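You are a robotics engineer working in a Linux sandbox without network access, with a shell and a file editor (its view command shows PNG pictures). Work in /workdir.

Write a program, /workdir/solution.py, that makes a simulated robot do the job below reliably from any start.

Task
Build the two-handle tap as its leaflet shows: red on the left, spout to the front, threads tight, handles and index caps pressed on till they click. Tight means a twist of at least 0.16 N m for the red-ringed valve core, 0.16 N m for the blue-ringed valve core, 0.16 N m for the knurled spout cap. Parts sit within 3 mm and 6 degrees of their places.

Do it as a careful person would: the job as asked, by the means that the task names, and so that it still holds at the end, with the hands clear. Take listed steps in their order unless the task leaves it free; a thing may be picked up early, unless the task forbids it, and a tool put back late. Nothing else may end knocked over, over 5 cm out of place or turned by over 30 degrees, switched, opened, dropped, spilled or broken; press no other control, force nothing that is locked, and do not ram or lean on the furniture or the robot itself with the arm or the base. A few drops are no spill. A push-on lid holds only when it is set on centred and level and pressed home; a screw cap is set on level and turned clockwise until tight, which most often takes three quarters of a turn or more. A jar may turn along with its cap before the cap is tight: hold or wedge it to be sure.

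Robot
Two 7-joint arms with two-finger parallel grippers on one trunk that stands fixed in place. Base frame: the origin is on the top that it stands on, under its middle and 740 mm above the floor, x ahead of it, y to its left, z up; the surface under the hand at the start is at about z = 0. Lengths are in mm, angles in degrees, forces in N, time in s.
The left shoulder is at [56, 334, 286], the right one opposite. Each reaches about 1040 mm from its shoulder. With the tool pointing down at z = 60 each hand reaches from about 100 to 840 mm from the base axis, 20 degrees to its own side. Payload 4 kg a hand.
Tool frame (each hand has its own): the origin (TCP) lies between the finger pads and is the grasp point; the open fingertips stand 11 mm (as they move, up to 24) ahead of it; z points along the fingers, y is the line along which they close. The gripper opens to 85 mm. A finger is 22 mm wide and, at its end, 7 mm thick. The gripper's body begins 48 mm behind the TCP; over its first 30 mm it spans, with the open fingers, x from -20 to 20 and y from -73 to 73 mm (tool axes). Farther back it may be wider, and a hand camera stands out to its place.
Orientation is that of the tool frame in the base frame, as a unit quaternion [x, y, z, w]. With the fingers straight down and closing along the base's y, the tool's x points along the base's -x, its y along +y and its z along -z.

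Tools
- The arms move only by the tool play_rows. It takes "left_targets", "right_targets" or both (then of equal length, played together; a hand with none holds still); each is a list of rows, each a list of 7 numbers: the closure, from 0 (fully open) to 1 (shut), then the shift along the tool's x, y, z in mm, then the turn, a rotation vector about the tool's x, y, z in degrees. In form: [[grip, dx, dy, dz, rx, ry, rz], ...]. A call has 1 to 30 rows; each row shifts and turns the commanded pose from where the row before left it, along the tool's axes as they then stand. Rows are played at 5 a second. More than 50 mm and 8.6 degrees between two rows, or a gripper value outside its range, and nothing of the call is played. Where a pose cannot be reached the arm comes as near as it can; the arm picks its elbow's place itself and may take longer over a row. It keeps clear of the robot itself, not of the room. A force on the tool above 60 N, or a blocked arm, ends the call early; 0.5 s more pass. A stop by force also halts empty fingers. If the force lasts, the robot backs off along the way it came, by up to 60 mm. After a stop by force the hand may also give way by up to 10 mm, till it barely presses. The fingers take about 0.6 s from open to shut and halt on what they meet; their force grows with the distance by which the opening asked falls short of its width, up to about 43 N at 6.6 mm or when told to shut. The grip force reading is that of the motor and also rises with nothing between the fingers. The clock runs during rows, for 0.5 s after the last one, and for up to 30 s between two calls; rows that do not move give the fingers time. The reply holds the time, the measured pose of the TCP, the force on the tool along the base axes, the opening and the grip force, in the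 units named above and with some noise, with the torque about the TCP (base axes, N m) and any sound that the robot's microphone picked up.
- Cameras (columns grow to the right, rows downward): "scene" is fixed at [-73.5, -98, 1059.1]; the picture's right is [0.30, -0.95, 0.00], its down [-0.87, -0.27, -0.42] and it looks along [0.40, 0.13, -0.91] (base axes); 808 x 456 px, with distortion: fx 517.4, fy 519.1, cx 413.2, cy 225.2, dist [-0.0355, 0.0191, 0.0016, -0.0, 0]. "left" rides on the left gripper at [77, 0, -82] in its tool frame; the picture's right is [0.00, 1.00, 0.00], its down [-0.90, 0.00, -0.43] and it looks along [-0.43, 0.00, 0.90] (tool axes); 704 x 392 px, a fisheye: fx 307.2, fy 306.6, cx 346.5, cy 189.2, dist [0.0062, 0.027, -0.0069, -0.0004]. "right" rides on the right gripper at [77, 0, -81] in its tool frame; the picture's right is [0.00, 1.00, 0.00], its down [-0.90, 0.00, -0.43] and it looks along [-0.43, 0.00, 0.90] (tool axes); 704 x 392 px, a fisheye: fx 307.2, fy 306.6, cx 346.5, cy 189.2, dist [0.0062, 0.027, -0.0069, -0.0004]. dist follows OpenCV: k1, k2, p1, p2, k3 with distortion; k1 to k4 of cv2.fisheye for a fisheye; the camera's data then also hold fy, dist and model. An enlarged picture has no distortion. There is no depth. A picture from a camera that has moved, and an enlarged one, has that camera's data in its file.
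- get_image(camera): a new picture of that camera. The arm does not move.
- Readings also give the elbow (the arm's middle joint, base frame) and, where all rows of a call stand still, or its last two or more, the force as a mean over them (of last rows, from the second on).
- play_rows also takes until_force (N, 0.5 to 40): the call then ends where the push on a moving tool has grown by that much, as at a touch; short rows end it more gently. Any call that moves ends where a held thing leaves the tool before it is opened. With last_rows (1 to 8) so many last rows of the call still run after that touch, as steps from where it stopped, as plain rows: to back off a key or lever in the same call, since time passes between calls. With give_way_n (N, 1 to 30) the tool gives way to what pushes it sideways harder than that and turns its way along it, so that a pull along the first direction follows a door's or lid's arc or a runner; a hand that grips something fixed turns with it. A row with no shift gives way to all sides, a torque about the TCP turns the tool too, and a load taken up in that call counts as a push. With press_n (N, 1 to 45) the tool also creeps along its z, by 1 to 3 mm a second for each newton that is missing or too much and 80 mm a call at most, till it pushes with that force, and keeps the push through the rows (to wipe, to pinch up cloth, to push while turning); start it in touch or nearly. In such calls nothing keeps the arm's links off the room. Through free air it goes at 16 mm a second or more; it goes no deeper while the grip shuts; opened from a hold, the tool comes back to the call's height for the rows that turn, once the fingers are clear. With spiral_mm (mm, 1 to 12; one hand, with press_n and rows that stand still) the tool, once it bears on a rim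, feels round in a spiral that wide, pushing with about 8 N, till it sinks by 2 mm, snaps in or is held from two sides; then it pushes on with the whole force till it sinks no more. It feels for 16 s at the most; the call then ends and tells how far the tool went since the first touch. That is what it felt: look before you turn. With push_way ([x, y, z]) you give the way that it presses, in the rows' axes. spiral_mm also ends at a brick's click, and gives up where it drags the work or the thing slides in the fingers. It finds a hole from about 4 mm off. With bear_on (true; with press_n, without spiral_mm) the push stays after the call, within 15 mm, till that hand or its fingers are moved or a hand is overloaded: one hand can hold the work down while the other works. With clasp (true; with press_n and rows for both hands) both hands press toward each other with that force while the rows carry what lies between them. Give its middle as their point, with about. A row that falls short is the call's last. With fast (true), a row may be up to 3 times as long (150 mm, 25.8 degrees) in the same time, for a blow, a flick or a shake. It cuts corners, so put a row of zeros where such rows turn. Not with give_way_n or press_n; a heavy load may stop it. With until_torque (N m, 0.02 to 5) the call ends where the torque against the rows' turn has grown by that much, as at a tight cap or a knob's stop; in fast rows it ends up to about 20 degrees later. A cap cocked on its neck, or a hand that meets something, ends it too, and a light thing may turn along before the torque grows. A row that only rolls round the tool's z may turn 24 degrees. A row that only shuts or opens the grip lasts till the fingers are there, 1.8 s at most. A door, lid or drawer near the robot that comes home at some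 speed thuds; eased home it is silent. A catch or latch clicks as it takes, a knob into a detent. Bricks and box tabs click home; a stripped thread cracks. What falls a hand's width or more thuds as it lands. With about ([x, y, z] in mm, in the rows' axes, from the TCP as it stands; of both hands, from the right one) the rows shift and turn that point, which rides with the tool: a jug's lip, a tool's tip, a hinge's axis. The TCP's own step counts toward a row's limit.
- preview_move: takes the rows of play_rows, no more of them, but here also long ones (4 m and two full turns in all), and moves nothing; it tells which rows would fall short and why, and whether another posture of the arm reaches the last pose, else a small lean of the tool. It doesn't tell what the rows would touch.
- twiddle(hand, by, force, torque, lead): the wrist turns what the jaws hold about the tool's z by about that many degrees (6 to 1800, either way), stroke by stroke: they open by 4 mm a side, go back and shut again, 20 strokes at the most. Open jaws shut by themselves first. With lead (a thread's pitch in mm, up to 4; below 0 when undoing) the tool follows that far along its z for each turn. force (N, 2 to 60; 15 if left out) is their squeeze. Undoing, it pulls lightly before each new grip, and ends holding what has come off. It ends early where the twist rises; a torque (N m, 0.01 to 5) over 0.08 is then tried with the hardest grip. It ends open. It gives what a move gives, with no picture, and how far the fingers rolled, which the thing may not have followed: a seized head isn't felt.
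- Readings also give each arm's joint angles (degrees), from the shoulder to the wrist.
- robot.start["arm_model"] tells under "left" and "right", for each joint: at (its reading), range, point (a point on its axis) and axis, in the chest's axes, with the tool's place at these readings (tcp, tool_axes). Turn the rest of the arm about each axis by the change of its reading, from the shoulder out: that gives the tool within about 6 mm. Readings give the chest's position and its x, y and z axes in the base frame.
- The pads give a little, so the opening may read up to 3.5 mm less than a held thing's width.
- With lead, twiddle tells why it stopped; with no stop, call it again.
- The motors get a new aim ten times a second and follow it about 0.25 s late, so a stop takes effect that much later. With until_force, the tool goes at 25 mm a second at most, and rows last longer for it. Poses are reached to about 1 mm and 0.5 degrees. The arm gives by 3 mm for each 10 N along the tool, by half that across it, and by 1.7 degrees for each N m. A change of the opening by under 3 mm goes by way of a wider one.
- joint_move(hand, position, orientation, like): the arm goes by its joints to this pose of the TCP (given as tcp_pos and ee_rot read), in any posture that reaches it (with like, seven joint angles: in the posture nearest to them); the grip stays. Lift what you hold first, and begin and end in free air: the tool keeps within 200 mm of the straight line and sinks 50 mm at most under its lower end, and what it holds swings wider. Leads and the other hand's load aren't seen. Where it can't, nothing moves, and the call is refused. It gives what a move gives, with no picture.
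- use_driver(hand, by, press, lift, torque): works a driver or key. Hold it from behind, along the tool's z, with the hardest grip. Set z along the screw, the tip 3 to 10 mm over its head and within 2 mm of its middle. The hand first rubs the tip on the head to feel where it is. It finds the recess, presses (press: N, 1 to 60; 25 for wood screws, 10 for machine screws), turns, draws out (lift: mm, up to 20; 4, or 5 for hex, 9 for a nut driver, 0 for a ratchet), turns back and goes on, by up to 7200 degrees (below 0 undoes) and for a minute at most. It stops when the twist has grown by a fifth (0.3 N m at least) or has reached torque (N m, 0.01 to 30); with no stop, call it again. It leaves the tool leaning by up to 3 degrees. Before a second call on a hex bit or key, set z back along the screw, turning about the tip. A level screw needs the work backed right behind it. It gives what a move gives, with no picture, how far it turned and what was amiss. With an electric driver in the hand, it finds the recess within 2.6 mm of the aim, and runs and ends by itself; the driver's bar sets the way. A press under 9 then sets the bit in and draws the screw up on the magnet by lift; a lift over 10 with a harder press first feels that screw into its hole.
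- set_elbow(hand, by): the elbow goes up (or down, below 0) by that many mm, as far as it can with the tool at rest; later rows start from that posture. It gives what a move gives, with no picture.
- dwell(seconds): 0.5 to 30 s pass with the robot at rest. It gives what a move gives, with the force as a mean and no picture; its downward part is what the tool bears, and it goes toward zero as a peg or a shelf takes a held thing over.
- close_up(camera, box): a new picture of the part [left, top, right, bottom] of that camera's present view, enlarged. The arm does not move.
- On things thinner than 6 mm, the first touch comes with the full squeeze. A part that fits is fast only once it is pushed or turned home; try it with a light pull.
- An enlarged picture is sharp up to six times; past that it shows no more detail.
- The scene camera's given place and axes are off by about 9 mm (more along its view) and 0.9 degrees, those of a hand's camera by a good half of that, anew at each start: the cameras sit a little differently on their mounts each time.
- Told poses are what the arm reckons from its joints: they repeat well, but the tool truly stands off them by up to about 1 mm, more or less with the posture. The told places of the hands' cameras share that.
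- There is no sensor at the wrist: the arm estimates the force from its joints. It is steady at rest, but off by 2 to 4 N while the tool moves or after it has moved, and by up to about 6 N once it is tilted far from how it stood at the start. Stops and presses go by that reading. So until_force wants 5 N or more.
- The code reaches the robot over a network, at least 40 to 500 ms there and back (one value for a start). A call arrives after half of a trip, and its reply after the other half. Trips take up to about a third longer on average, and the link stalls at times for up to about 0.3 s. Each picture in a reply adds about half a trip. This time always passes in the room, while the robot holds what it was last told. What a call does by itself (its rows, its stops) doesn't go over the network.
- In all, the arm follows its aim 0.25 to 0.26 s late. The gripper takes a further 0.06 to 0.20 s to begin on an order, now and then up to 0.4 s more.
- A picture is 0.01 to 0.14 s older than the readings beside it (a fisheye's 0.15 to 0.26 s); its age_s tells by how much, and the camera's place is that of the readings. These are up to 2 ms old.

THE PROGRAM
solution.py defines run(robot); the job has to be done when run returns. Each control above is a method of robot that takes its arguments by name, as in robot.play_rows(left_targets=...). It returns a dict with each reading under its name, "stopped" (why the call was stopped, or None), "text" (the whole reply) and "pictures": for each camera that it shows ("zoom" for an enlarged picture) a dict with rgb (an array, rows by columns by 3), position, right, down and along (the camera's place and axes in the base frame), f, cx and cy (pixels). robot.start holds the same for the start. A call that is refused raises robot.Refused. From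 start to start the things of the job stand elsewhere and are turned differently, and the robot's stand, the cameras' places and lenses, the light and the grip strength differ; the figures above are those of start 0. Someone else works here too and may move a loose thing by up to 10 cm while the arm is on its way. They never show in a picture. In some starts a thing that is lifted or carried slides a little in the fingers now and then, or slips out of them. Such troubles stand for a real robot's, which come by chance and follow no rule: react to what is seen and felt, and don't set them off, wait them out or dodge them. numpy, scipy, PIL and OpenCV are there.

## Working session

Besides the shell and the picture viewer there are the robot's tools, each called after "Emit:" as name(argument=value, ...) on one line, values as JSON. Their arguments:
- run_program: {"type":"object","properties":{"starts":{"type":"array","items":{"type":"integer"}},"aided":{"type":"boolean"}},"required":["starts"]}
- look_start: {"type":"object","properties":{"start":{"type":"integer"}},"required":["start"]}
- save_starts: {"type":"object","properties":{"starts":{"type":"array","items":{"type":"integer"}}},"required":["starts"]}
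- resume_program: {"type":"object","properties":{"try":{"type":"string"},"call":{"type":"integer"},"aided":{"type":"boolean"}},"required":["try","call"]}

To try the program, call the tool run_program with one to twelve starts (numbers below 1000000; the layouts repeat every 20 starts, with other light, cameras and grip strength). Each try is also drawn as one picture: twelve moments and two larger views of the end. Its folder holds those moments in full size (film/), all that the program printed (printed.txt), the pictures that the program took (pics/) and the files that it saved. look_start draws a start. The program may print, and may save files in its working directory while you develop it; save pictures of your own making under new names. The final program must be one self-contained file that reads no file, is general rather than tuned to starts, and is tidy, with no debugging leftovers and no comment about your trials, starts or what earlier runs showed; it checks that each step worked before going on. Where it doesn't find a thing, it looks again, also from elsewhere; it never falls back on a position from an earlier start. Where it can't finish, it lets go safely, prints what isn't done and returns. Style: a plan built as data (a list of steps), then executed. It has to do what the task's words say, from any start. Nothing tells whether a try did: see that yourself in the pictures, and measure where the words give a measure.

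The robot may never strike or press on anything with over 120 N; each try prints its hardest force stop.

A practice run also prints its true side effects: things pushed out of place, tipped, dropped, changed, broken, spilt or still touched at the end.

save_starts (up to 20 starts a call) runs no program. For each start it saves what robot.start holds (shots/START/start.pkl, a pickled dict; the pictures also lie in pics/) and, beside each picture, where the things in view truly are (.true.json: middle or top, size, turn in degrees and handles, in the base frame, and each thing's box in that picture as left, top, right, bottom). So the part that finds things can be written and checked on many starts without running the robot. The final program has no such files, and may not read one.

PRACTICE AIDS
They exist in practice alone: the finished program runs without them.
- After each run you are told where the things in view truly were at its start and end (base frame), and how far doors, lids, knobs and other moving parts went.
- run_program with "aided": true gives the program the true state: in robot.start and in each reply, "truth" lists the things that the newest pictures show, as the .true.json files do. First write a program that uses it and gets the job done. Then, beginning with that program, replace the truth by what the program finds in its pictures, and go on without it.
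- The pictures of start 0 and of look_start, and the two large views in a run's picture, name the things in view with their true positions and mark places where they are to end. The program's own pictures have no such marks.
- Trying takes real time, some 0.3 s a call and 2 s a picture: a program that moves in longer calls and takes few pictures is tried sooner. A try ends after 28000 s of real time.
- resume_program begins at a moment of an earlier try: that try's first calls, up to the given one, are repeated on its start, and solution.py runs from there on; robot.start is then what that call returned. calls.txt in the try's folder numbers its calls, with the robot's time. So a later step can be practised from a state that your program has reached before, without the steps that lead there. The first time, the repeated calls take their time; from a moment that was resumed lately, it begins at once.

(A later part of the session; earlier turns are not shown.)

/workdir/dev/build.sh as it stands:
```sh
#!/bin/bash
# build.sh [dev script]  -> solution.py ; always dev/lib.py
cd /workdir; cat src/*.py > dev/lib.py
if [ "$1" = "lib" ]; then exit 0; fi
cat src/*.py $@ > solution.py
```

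```bash
cd /workdir && cat src/80_pick.py
```

```text
# ---------------------------------------------------------------- picking up and setting down

PAD_HALF_WIDTH = 11.0
# How the hand may stand at a part: its pitch, and how far off the pads' middle they pinch.
STANDS = ((0, 0), (0, 5), (0, -5), *product((15, -15, 25, -25, 35, -35, 44, -44, -52, -60), (0,)))
LEAST_PITCH, MOST_PITCH = -58, 42     # how far the hand can well lean just over the table


@dataclass
class Grasp:
    """A stance at a part, the opening to come down with, and how the part will then be held."""
    stance: Stance
    gap: float
    load: Load


def pinches(part):
    """Each grip of a part as it lies, with the hand's yaws and the points between the pads."""
    for grip in part.kind.grips:
        turns = np.array(grip.turns, float)
        across = heading(turns - 90) @ part.axes.T
        points = part.foot + (grip.out * heading(turns) + grip.height * UP) @ part.axes.T
        level = abs(across[:, 2]) < 0.15
        yield grip, bearing(across[level]) + 90, points[level]
    if 45 < part.tilt < 135:
        length = part.kind.shape.height
        yield (Grip(length, length / 2, 0, spares=(22,), lean=0),
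               bearing(part.axes[:, 2]) + np.array([-90, 90]), [part.middle] * 2)


def righting_pitch(axis):
    """The hand's pitch at which an axis, given in the tool's frame, points up."""
    return np.degrees(np.arctan2(-axis[0], -axis[2]))


def place_on_pad(limits):
    """How far across and up the pad to pinch a point so that the pad's corners stay clear.

    Each limit is a pitch of the hand with how far the corners may then reach below the point.
    """
    across, depth = np.arange(-7.0, 8.0), 14.0
    for pitch, room in limits:
        cos, sin, _ = heading(pitch)
        depth = np.minimum(depth, (room - PAD_HALF_WIDTH * abs(sin) + across * sin) / cos)
    best = (np.minimum(depth, PAD_HALF_WIDTH - abs(across)).clip(max=5) - abs(across) / 100).argmax()
    return across[best], depth[best]


def grasp_pose(part, ground, grip, point, yaw, pitch, aside):
    """The TCP's place and axes for a pinch, what speaks against it, and the load that it gives."""
    axes = hand_axes(yaw, pitch)
    needed = righting_pitch(part.axes[:, 2] @ axes) if grip in part.kind.grips else 270
    later = np.clip(needed, LEAST_PITCH, MOST_PITCH)
    tips = grip.tips if abs(needed) < 5 or part.kind.shape.limbs else -2
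    righted = hand_axes(yaw, later * bool(grip.lean)) @ axes.T
    height = part.kind.shape.depth(righted @ part.axes) + righted[2] @ (point - part.foot)
    across, depth = place_on_pad([(pitch, point[2] - ground - 1),
                                  (later * bool(grip.lean), height - tips)])
    pinched = np.array([across + aside, 0, tip_reach(grip.width) - depth])
    place = point - axes @ pinched
    load = Load(part.kind, grip, (part.foot - place) @ axes, axes.T @ part.axes, pinched)
    unsound = depth < 1.4 or aside and not load.ready
    return place, axes, 2 * abs(needed - later) + 60 * (not load.ready) + 1000 * unsound, load


def choose_grasp(bench, part, hands, top=CRUISE):
    """The best grasp of a part: one to fit it with, or else one to stand it up with elsewhere."""
    best, ground = None, bench.board.ground(part.middle)
    for (pitch, aside), (grip, yaws, points) in product(STANDS, pinches(part)):
        if abs(pitch) > grip.lean or not len(yaws):
            continue
        places, axes, costs, loads = map(np.array, zip(*(
            grasp_pose(part, ground, grip, *pinch, pitch, aside) for pinch in zip(points, yaws))))
        for spare, hand in product(grip.spares, hands):
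            tolls = (costs + 3 * abs(aside) + 0.5 * abs(pitch) + abs(grip.out) - spare
                     + max(apart(part.foot, hand.chain.shoulder) - 450, 0) / 30
                     + 2 * (hand.place[2] > bench.other(hand).place[2]))
            if best and best.stance.cost <= tolls.min() + 1:
                continue
            stance = bench.best_stance(hand, places, axes, grip.width + spare, tolls, top, skip=part)
            if stance and stance.cost < (best.stance.cost if best else 900):
                chosen = np.abs(axes - stance.axes).sum(axis=(1, 2)).argmin()
                best = Grasp(stance, grip.width + spare, loads[chosen])
    if not best:
        raise Trouble(f"there is no room to grip the {part.kind.name}")
    return best


def check_hold(hand, load):
    if not -6 < hand.opening - load.grip.width < 4:
        raise Trouble(f"the {load.kind.name} is not rightly between the fingers")


def come_down(bench, stance, place):
    """Lowers an empty hand, stopping at a touch; a stance that is blocked is shunned later."""
    try:
        stance.hand.go(place, pace=5, until_force=9)
    except Trouble:
        bench.failed.append(stance)
        raise


def close_on(hand, part, load):
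    """Shuts the fingers on a part."""
    hand.set_gap(0)
    check_hold(hand, load)
    foot = (part.foot - hand.place) @ hand.axes
    hand.load = replace(load, foot=np.array([foot[0], load.foot[1], foot[2]]))


def pick(bench, part):
    """Grips a loose part and lifts it; gives the hand that has it."""
    top = HOVER if bench.board.ground(part.middle) else CRUISE
    stance = choose_grasp(bench, part, bench.hands, top).stance
    hand = stance.hand
    go_to_see(bench, hand, part, bearing(stance.axes[:, 0]))
    look_closely(bench, hand, part)
    grasp, foot = choose_grasp(bench, part, [hand], top), part.foot
    hand.set_gap(grasp.gap)
    bench.travel(grasp.stance.raised_to(top))
    come_down(bench, grasp.stance, grasp.stance.place + (part.kind.shape.height / 2 + 18) * UP)
    look_closely(bench, hand, part)
    if np.linalg.norm(part.foot - foot) > 5:
        raise Trouble(f"the {part.kind.name} has moved")
    come_down(bench, grasp.stance, grasp.stance.place + part.foot - foot)
    close_on(hand, part, grasp.load)
    bench.loose.remove(part)
    if part.foot[2] == REST_TOP:
        bench.rests.append(block(part.foot, 0, REST_TOP, 36))
    hand.lift()
    check_hold(hand, hand.load)
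    return hand


def measure_load(hand):
    """Looks how the held part now sits between the fingers."""
    load = hand.load
    view = hand.look(hand.held_part().middle, 38)
    part = hand.held_part()
    fit = fit_held(view, load.kind.shape, part.foot, part.axes, hand.place + hand.axes @ load.pinched,
                   hand.axes, hand.hides)
    if fit.quality > 0.45:
        load.foot, load.axes = (fit.foot - hand.place) @ hand.axes, hand.axes.T @ fit.axes


def free_spots(bench, hand):
    """Some roomy places on the table within a hand's easy reach, each with its cost."""
    spots = spread_over(400, 20, *UPRIGHT[:2]) + at(bench.board.middle, 0)
    low, high = (moved(np.array([ball]), spots, UPRIGHT) for ball in ((0, 0, 10, 60), (0, 0, 150, 130)))
    room = np.minimum.reduce([
        gaps_to_blocks(low, bench.blocks() + bench.rests), gaps_to_blocks(high, bench.robot_blocks()),
        gaps_to_room(low, bench.room), gaps_to_room(high, bench.room),
        (spots[:, :2] - bench.room.low).min(axis=1) - 120])
    stretch = abs(np.linalg.norm(spots - at(hand.chain.shoulder, 0), axis=1) - 430)
    costs = np.maximum(stretch - 110, 0) - room + np.linalg.norm(spots - hand.place, axis=1) / 50
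    for _ in range(10):
        yield spots[costs.argmin()], costs.min()
        costs[np.linalg.norm(spots - spots[costs.argmin()], axis=1) < 50] = np.inf


def set_down(bench, hand):
    """Sets the held part on a free spot, as nearly upright as the hand can; gives the part."""
    measure_load(hand)
    load, kind = hand.load, hand.load.kind
    needed = righting_pitch(load.axes[:, 2])
    falls = [abs(tilt) for _, tilt in kind.falls]
    pitches = [needed - np.sign(needed) * min(left, abs(needed))
               for left in (*np.linspace(0, kind.steady, 5), *falls, 180)]
    options = []
    for pitch, (spot, cost) in product({p for p in pitches if abs(p) < 70}, free_spots(bench, hand)):
        for axes in hand_axes(np.arange(0, 360, 20), pitch):
            lie = axes @ load.axes
            tilt = angle_between(lie[:, 2], UP)
            stays = tilt < kind.steady + 1 or any(abs(tilt - fall) < 4 for fall in falls)
            options.append((spot + kind.shape.depth(lie) * UP - axes @ load.foot, axes,
                            cost + 3 * tilt + 0.2 * abs(pitch) + 600 * (not stays)))
    places, axes, costs = map(np.array, zip(*options))
    stance = bench.best_stance(hand, places, axes, hand.opening + 10, costs, carried=load.balls())
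    if not stance:
        raise Trouble(f"there is no room to set down the {kind.name}")
    bench.travel(stance.raised_to(CRUISE))
    for force in (7, 11):
        if hand.place[2] > stance.place[2] + 4:
            hand.slide(stance.place - 0.5 * UP, pace=4, until_force=force)
            check_hold(hand, load)
    part = hand.held_part()
    if part.tilt < kind.steady + 3:
        part.axes = turn("z", part.yaw)
    part.foot = at(part.foot, kind.shape.depth(part.axes))
    bench.loose.append(part)
    hand.let_go()
    hand.lift(pace=10)
    hand.set_gap(85)
    return part


def fetch(bench, part):
    """Picks up a part as it is held for fitting, standing it up elsewhere first if need be."""
    for _ in range(4):
        hand = pick(bench, part)
        if hand.load.ready:
            return hand
        part = set_down(bench, hand)
    raise Trouble(f"the {part.kind.name} does not stand so that it can be gripped")


def free_hands(bench):
    """Brings both hands up, open and empty; what they hold is set on the table."""
    for hand in bench.hands:
        if hand.load:
            hand.rest()
        if hand.load and hand.opening > 3:
            try:
                hand.lift(until_force=20)
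            except Trouble:
                hand.let_go()
            else:
                set_down(bench, hand)
        if hand.gap < hand.opening - 3:
            hand.let_go()
        hand.load = None
        hand.lift()
        if hand.gap < 84:
            hand.set_gap(85)
```

```bash
cd /workdir && cat src/85_fit.py src/90_plan.py; cat dev/log.py dev/t_full.py dev/t_drop.py
```

```text
# ---------------------------------------------------------------- fitting the parts

TORQUE = 0.28           # N m; well over the 0.16 that counts as tight, as the reading is rough
LEAST_TORQUE = 0.2      # what will do if the fingers slip before that
THREAD_PITCH = 1.5
ARM_GIVE = 0.3          # mm for each N of push along the tool
SLACK = 2.5             # how far over the right height a lowered part may come to rest


@dataclass(frozen=True)
class Fitting:
    """How a part goes onto the tap.

    Its foot enters at one height, is lowered to rest and ends at home, fastened if it has to be.
    yaws are the ways in which it may be turned from the body's back.
    """
    kind: Kind
    station: float
    entry: float
    rest: float
    home: float
    fasten: object = None
    yaws: tuple = tuple(range(0, 360, 15))

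    def is_home(self, part):
        return part is not None and part.foot[2] < self.home + 3


def fit_on_station(view, board, fitting, others, hides):
    """The best fit of a fitting's part anywhere along its station's axis."""
    shape = fitting.kind.shape
    solids = [(CUP, board.place(HOT), UPRIGHT), (CUP, board.place(COLD), UPRIGHT),
              (POST, board.place(MIDDLE), UPRIGHT)] + [(p.kind.shape, p.foot, p.axes) for p in others]

    def hidden(points):
        return np.any([hides(points)] + [s.contains((points - foot) @ axes) for s, foot, axes in solids], 0)

    def measured(z):
        foot, axes = board.place(fitting.station, z), square
        if shape.limbs:
            turned = turn("z", np.arange(0, 360 / len(fitting.yaws), 2)) @ square
            _, axes = search([view], shape, [(foot, a) for a in turned], play, hides, 1.5)[0]
        start = np.append(search([view], shape, [(foot, axes)], play, hidden)[0][0] - foot, 0)
        return refine([view], shape, lambda n: (foot + n[:3], turn("z", n[3]) @ axes),
                      (0.1, 0.1, 5, 5), hidden, start)

    play, square = spread_over(1, 0.5, *UPRIGHT[:2]), turn("z", board.yaw + fitting.yaws[0])
    poses = [(board.place(fitting.station, z), square) for z in np.arange(fitting.home, fitting.entry + 1)]
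    likeliest = search([view], shape, poses, play, hidden)[0][0][2]
    return max(map(measured, {fitting.home, likeliest}), key=lambda fit: fit.quality)


def inspect(bench, fitting):
    """Looks for a fitting's part on its station, from more sides unless it is seen to be home.

    Gives the hand that looked and the part, if it is there.
    """
    kind, seen = fitting.kind, []
    hand = min(bench.hands, key=lambda hand: hand.place[2])
    over = hand.board.place(fitting.station, HOVER + 10)
    others = [part for part in bench.fitted if part.kind is not kind]
    for side in (0, 70, -70):
        if side or apart(hand.place, over) > 10:
            bench.travel(Stance(hand, over, hand_axes(hand.board.yaw + side + 10 * bench.tries)))
        view = hand.look(at(over, fitting.home + kind.shape.height), 90)
        fit = fit_on_station(view, hand.board, fitting, others, hand.hides)
        part = Part(kind, fit.foot, fit.axes, fit.quality)
        if fit.quality > 0.42 and tint_share(view, part) > 0.55:
            if fitting.is_home(part):
                return hand, part
            seen.append(part)
    return hand, max(seen, key=lambda part: part.score, default=None)


def offer(bench, hand, fitting):
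    """Brings the held part level and centred to just over its station."""
    def poses(z, yaws):
        axes = turn("z", yaws) @ hand.load.axes.T
        return hand.board.place(fitting.station, z) - axes @ hand.load.foot, axes

    load = hand.load
    top = max(HOVER, fitting.entry + 30 + load.foot[2])
    stance = bench.best_stance(hand, *poses(fitting.rest + 6, hand.board.yaw + np.array(fitting.yaws)),
                               load.grip.width + 10, top=top)
    if not stance:
        raise Trouble(f"the {hand.side} hand cannot bring the {load.kind.name} to its place")
    bench.travel(stance.raised_to(top))
    check_hold(hand, load)
    measure_load(hand)
    if not load.ready:
        raise Trouble(f"the {load.kind.name} has shifted between the fingers")
    hand.go(*poses(fitting.entry + 4, bearing(stance.axes @ load.axes[:, 0])), pace=5, until_force=9)


def lower(hand, fitting):
    """Lowers the held part till it rests, feeling for the way if it catches on a rim."""
    def left():
        return hand.held_part().foot[2] - fitting.rest

    for feeling in (False, False, True):
        if feeling:
            hand.play([STILL] * 3, press_n=10, spiral_mm=4)
        hand.slide(hand.aim - (left() + 3) * UP, pace=3, until_force=8)
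        check_hold(hand, hand.load)
        if left() > SLACK:
            measure_load(hand)
        if left() < SLACK:
            return
    raise Trouble(f"the {fitting.kind.name} does not go onto its place")


def twiddle(hand):
    """Turns a threaded part on; gives how far the fingers rolled and whether it became tight."""
    reply = hand.take(hand.call("twiddle", hand=hand.side, by=1500, force=25, torque=TORQUE,
                                lead=THREAD_PITCH))
    hand.aim_here()
    hand.gap, hand.load = hand.opening, None
    rolled = re.search(r"fingers rolled: -?([\d.]+)", reply["text"])
    slipped = re.search(r"strokes slip, at about ([\d.]+) N m", reply["text"])
    twist = TORQUE if "rose to the torque" in reply["text"] else float(slipped[1]) if slipped else 0
    return float(rolled[1]) if rolled else 0.0, twist >= LEAST_TORQUE


def screw_tight(hand, fitting):
    """Screws the held part down till it is tight, and is so again with a new grip."""
    grip, height = hand.load.grip, min(hand.held_part().foot[2], fitting.rest)
    was_tight = False
    for _ in range(7):
        place = hand.board.place(fitting.station,
                                 max(height, fitting.home + 1) + grip.tips + tip_reach(grip.width))
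        if np.linalg.norm(hand.place - place) > 1.5 or angle_between(hand.axes[:, 2], -UP) > 1.5:
            hand.let_go()
            hand.go(place, hand_axes(bearing(hand.axes[:, 0])), pace=3)
        rolled, tight = twiddle(hand)
        if tight and was_tight and rolled < 500:
            return
        was_tight, height = tight, height - THREAD_PITCH * rolled / 360
    raise Trouble(f"the {fitting.kind.name} does not become tight")


def press_home(hand, fitting):
    """Lets go of the part and presses it on with the shut fingertips till it clicks.

    Fingers that still gripped it could lever it out again as the push eases.
    """
    hand.let_go()
    hand.lift()
    hand.set_gap(0)
    home = hand.board.place(fitting.station, fitting.home + fitting.kind.shape.height + tip_reach(0))
    for force in (20, 35):
        hand.go(home + 10 * UP, hand_axes(bearing(hand.axes[:, 0])), pace=5, until_force=9)
        hand.slide(home, pace=2, until_force=7)
        hand.play([STILL] * 10, press_n=force)
        short = hand.place[2] - home[2]
        hand.play([(0, 0, -ARM_GIVE * force / 3, 0, 0, 0)] * 3)
        hand.aim_here()
        hand.go(home + 10 * UP, pace=3)
        sounds = re.findall(r"snap|click|pop", " ".join(re.findall(r"heard:.*", hand.heard)))
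        if sounds and sounds[-1] != "pop":
            return
    if sounds or short > 1:
        raise Trouble(f"the {fitting.kind.name} does not click home")


def fit_part(bench, fitting):
    """Puts one part on the tap, or finishes one that is there already, and checks it."""
    kind = fitting.kind
    hand, part = inspect(bench, fitting) if bench.lacks(kind) and bench.tries else (None, None)
    if not part:
        seek(bench, kind)
        choice = [part for part in bench.loose if part.kind is kind]
        if not choice:
            raise Trouble(f"the {kind.name} is nowhere to be seen")
        station = bench.board.place(fitting.station)
        hand = fetch(bench, min(choice, key=lambda part: apart(part.foot, station)))
        offer(bench, hand, fitting)
    elif fitting.fasten or not fitting.is_home(part):
        grasp = choose_grasp(bench, replace(part, foot=part.foot + 2 * UP), [hand], HOVER)
        hand.set_gap(grasp.gap)
        bench.travel(grasp.stance.raised_to(HOVER + 20))
        come_down(bench, grasp.stance, grasp.stance.place - 2 * UP)
        close_on(hand, part, grasp.load)
    if hand.load:
        hand.heard = ""
        lower(hand, fitting)
        if fitting.fasten:
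            fitting.fasten(hand, fitting)
        hand.let_go()
        hand.lift()
        hand.set_gap(85)
        _, part = inspect(bench, fitting)
    if not fitting.is_home(part):
        raise Trouble(f"the {kind.name} is not seen in its place")
    bench.fitted.append(part)
    bench.wanted.remove(kind)


def centre_spout(bench, fitting):
    """Checks that the spout points to the front, and brings it there between the fingers if not."""
    for _ in range(8):
        hand, spout = inspect(bench, replace(fitting, entry=fitting.home))
        if not spout:
            raise Trouble("the spout is not seen on its post")
        bench.fitted = [part for part in bench.fitted if part.kind is not SPOUT] + [spout]
        off = wrap(hand.board.yaw + fitting.yaws[0] - spout.yaw)
        if abs(off) < 2:
            return
        yaw = spout.yaw + np.clip(off, -12, 12)
        arch = spout.foot + 90 * heading(yaw) + 84 * UP
        stance = bench.best_stance(hand, np.array([arch, arch]), hand_axes(yaw + np.array([0, 180])),
                                   85, top=HOVER, skip=spout)
        if not stance:
            raise Trouble("there is no room to turn the spout")
        bench.travel(stance.raised_to(HOVER))
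        come_down(bench, stance, stance.place)
        for gap in (55, 45, 35, 25, 15, 40):
            hand.set_gap(gap)
        free_hands(bench)
    raise Trouble("the spout does not stay to the front")


# ---------------------------------------------------------------- the plan

TRIES = 9
SQUARE = (0, 90, 180, 270)
SPOUT_TO_FRONT = Fitting(SPOUT, MIDDLE, 114.5, 57, 57, yaws=(180,))

PLAN = [
    ("find the tap's body and its parts", get_ready),
    ("put a seat into the left cup", fit_part, Fitting(VALVE_SEAT, HOT, 70, 65, 44)),
    ("put a seat into the right cup", fit_part, Fitting(VALVE_SEAT, COLD, 70, 65, 44)),
    ("screw in the red core", fit_part, Fitting(RED_CORE, HOT, 70, 62.7, 58, screw_tight)),
    ("screw in the blue core", fit_part, Fitting(BLUE_CORE, COLD, 70, 62.7, 58, screw_tight)),
    ("put on the left shroud", fit_part, Fitting(CHROME_SHROUD, HOT, 105, 44, 44)),
    ("put on the right shroud", fit_part, Fitting(CHROME_SHROUD, COLD, 105, 44, 44)),
    ("put on the slide ring", fit_part, Fitting(SLIDE_RING, MIDDLE, 114.5, 58, 52)),
    ("put on the spout", fit_part, SPOUT_TO_FRONT),
    ("turn the spout to the front", centre_spout, SPOUT_TO_FRONT),
    ("screw on the spout cap", fit_part, Fitting(SPOUT_CAP, MIDDLE, 114.5, 110.7, 105, screw_tight)),
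    ("press on the red handle", fit_part, Fitting(RED_HANDLE, HOT, 105, 92, 90, press_home, SQUARE)),
    ("press on the blue handle", fit_part, Fitting(BLUE_HANDLE, COLD, 105, 92, 90, press_home, SQUARE)),
    ("press in the red index cap", fit_part, Fitting(RED_INDEX, HOT, 115, 109.3, 108, press_home)),
    ("press in the blue index cap", fit_part, Fitting(BLUE_INDEX, COLD, 115, 109.3, 108, press_home)),
    ("see that the spout is still to the front", centre_spout, SPOUT_TO_FRONT),
]


def carry_out(bench, title, action, *arguments):
    """Tries a step till it has worked; tells whether it has."""
    for bench.tries in range(TRIES):
        try:
            free_hands(bench)
            action(bench, *arguments)
            return True
        except Trouble as trouble:
            print(f"Trouble while trying to {title}: {trouble}")
    return False


def run(robot):
    bench = Bench(robot, [step[2].kind for step in PLAN if step[1] is fit_part])
    left = list(PLAN)
    while left and carry_out(bench, *left[0]):
        left.pop(0)
    if bench.room:
        carry_out(bench, "take the hands away", Bench.park_both)
    print("Not done: " + "; ".join(step[0] for step in left) if left else "The tap is built.")
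import time, re, json
TRUTHS=open('truths.txt','w')
LOG=open('log.txt','w')
np.set_printoptions(suppress=True,linewidth=200,precision=1)
def log(*a):
    print(*a,file=LOG,flush=True)
def short(v): return ','.join(f'{x:.1f}'.rstrip('0').rstrip('.').replace('-0','0') if abs(x)<0.05 else f'{x:.1f}' for x in v)
class Logged:
    def __init__(s,robot):
        s.r=robot;s.start=robot.start;s.Refused=robot.Refused;s.n=0;s.truth=robot.start.get('truth');s.pics=0;s.known=[dict(t) for t in s.truth or []];s.bench=None;s.rel=None
    def tr(s,name,near):
        T=[t for t in (s.truth or []) if t['name']==name]
        if T:
            t=min(T,key=lambda t:apart(t['centre'],near));log('   TRUTH',t['name'],t['centre'],'yaw',t['yaw'],'tilt',t['tilt'])
    def watch(s,r):
        held=[h for h in (s.bench.hands if s.bench else []) if h.load]
        h=held[0] if held else None
        if not h: s.rel=None
        T=list(s.truth or [])
        if h:
            R=Rotation.from_quat(r[h.side+'_ee_rot']).as_matrix();P=np.array(r[h.side+'_tcp_pos'])
            mine=[t for t in T if t['name']==h.load.kind.name and np.linalg.norm(t['centre']-P)<(95 if 'swivel' in t['name'] else 42)]
            if mine and h.gap<1:
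                t=min(mine,key=lambda t:np.linalg.norm(t['centre']-P));rel=(t['centre']-P)@R
                tilt=t['tilt']-angle_between((R@h.load.axes)[:,2],UP)
                if s.rel is None or np.abs(rel-s.rel[:3]).max()>1.9 or abs(tilt-s.rel[3])>3: log('   HELD' if s.rel is None else '   SLID',t['name'],rel,'tilt %.0f'%tilt,'exp',h.load.foot+h.load.axes[:,2]*h.load.kind.shape.height/2);s.rel=np.append(rel,tilt)
        for t in T:
            if h and t['name']==h.load.kind.name or t['centre'][2]>45: continue
            if not any(k['name']==t['name'] and np.linalg.norm(np.subtract(k['centre'],t['centre']))<3 and abs(k['tilt']-t['tilt'])<6 for k in s.known):
                old=[k for k in s.known if k['name']==t['name']]
                if len(old)>=(2 if t['name'] in('valve seat','chrome shroud') else 1): log('   MOVED',t['name'],'->',t['centre'],'yaw',t['yaw'],'tilt',t['tilt'])
                s.known.append(dict(t))
    def __getattr__(s,name):
        def f(**k):
            s.n+=1
            h=k.get('hand') or k.get('camera') or ('left' if 'left_targets' in k else 'right')
            d=[(f'{len(b)}x[{short(b[-1][:4])}]' if a.endswith('targets') else f'{a}={b}') for a,b in k.items() if a not in('orientation','hand','like','position','camera','box')]
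            try: r=getattr(s.r,name)(**k)
            except s.Refused as e: s.n-=1;log('  #',name,h,k,'REFUSED',e);raise
            s.truth=r.get('truth')
            extra=[l for l in r['text'].split('\n') if not re.match(r'(left|right)(_| joints)|chest|t:|.*times; it has|taken',l)]
            extra=[re.sub(r'; the commanded pose now lies.*| \((left|right) hand\)','',e).replace('the force on the tool changed by as much as was asked','TOUCH') for e in extra]
            st=f"t{r['t']:.0f} p[{short(r[h+'_tcp_pos'])}] F[{short(r[h+'_contact_force'])}] T{r[h+'_wrist_torque'][2]} o{r[h+'_opening']}" if 't' in r and h+'_tcp_pos' in r else ''
            if name=='joint_move': st+=f" q{np.round(r[h+'_joint angles']).astype(int).tolist()}".replace(', ',',')
            if name=='close_up': st+=f'pic{s.pics}';print(json.dumps([s.pics,h,s.truth]),file=TRUTHS,flush=True);s.pics+=1
            log('  #%d'%s.n,{'play_rows':'rows','joint_move':'jm','close_up':'cu'}.get(name,name),h[0],*d,'>',st,*extra)
            if 'left_tcp_pos' in r: s.last=r
            s.watch(s.last)
            return r
        return f

import pickle,traceback
_run=run
def wrap_fn(name,show):
    f=globals()[name]
    def g(*a,**k):
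        t=time.process_time()
        try: r=f(*a,**k)
        except Trouble as e: log('   !',name,e);raise
        s=show(r,*a)
        if s: log('  ',name,s,'cpu%.1f'%(time.process_time()-t))
        return r
    globals()[name]=g
def sp(p): return p and f"{p.kind.name} [{short(p.foot)}] yaw{p.yaw:.0f} tilt{p.tilt:.0f} s{p.score:.2f}"
def ss(s): return f"{s.hand.side} [{short(s.place)}] yaw{bearing(s.axes[:,0]):.0f} pitch{-np.degrees(np.arcsin(s.axes[2,0])):.0f} sw{s.swivel} cost{s.cost:.0f}"
def sf(f): return f"[{short(f.foot)}] yaw{bearing(f.axes[:,0]):.0f} tilt{angle_between(f.axes[:,2],UP):.1f} q{f.quality:.2f}"
def after_ready(r,b):
    pickle.dump({h.side:(h.mount,h.drift,h.board.middle,h.board.yaw,h.camera_place,h.camera_axes) for h in b.hands},open('cal.pkl','wb'))
    pickle.dump(vars(b.room),open('room.pkl','wb'));return str([h.board for h in b.hands])
wrap_fn('get_ready',after_ready)
wrap_fn('take_stock',lambda r,b,s:'; '.join(map(sp,b.loose)))
wrap_fn('choose_grasp',lambda r,*a:ss(r.stance)+f' gap{r.gap} pinch[{short(r.load.pinched)}]')
QS=[]
wrap_fn('fit_resting',lambda r,*a:QS.append(r.quality))
wrap_fn('look_closely',lambda r,b,h,p:sp(p)+' q%.2f'%max(QS))
_lc=look_closely
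def look_closely(*a):
    QS.clear()
    try: return _lc(*a)
    except Trouble: log('   QS',np.round(QS,2).tolist());raise
wrap_fn('fit_held',lambda r,v,s,foot,axes,piv,tool,hid:f"d[{short((r.foot-foot)@tool)}] lean{angle_between(r.axes[:,2],axes[:,2]):.1f} q{r.quality:.2f}")
wrap_fn('fit_on_station',lambda r,v,board,f,*a:f.kind.name+' '+sf(r)+' dz%.1f'%(r.foot[2]-f.home))
wrap_fn('fit_fallen',lambda r,*a:sf(r))
wrap_fn('tint_share',lambda r,*a:None if r>0.6 or r<0.1 else '%.2f'%r)
wrap_fn('lower',lambda r,h,f:'foot z%.1f'%h.held_part().foot[2])
wrap_fn('set_down',lambda r,*a:sp(r))
PLAN[0]=(PLAN[0][0],get_ready)
_carry=carry_out
def carry_out(bench,title,*a):
    bench.hands[0].robot.bench=bench;log('=====',title,'cpu%.0f'%time.process_time());return _carry(bench,title,*a)
_print=print
def print(*a,**k):
    if 'file' in k: return _print(*a,**k)
    log('!!!!!',*a);_print(str(a[0]).replace('Trouble while trying to ','')[:130])
def run(robot):
    try: _run(Logged(robot))
    except Exception as e: log(traceback.format_exc());print(repr(e)[:150])
_offer=offer;DROPPED=set();RNG=[]
def offer(bench,hand,fitting):
    if not RNG: RNG.append(np.random.default_rng(int(hand.lens['rgb'].sum())))
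    rng=RNG[0]
    if fitting not in DROPPED:
        DROPPED.add(fitting)
        if rng.random()<DROP.get(fitting.kind.shape,0.4):
            u=rng.uniform(0,0.85);goal=hand.board.place(fitting.station,200);start=hand.aim.copy()
            p=start+u*(goal-start);d=unit(at(goal-start,0))*rng.uniform(0,20)
            if apart(p,bench.board.middle)<200: p[2]=195
            hand.go(at(start,p[2]));hand.slide(p)
            log('   DROP',fitting.kind.name,'u%.2f'%u,hand.place)
            hand.gap=hand.opening+6;hand.play([[*d@hand.aim_axes,0,0,0]]*2);hand.set_gap(0)
            raise Trouble('DROP')
    return _offer(bench,hand,fitting)
DROP={RING:0.7,HUB:0.7,CAP:0.7,SEAT:0.4,CORE:0.25,SHROUD:0.4,HANDLE:0.35,INDEX:0.6}
def print(*a,**k):
    if 'file' in k: return _print(*a,**k)
    log('!!!!!',*a)
    if 'Trouble' not in str(a[0]): _print(str(a[0])[:60])
```

```bash
cd /workdir && cp -r src old/src_v3 && dev/build.sh && python -m py_compile solution.py && wc solution.py && nproc
```

```text
 1913 11046 88833 solution.py
2
```

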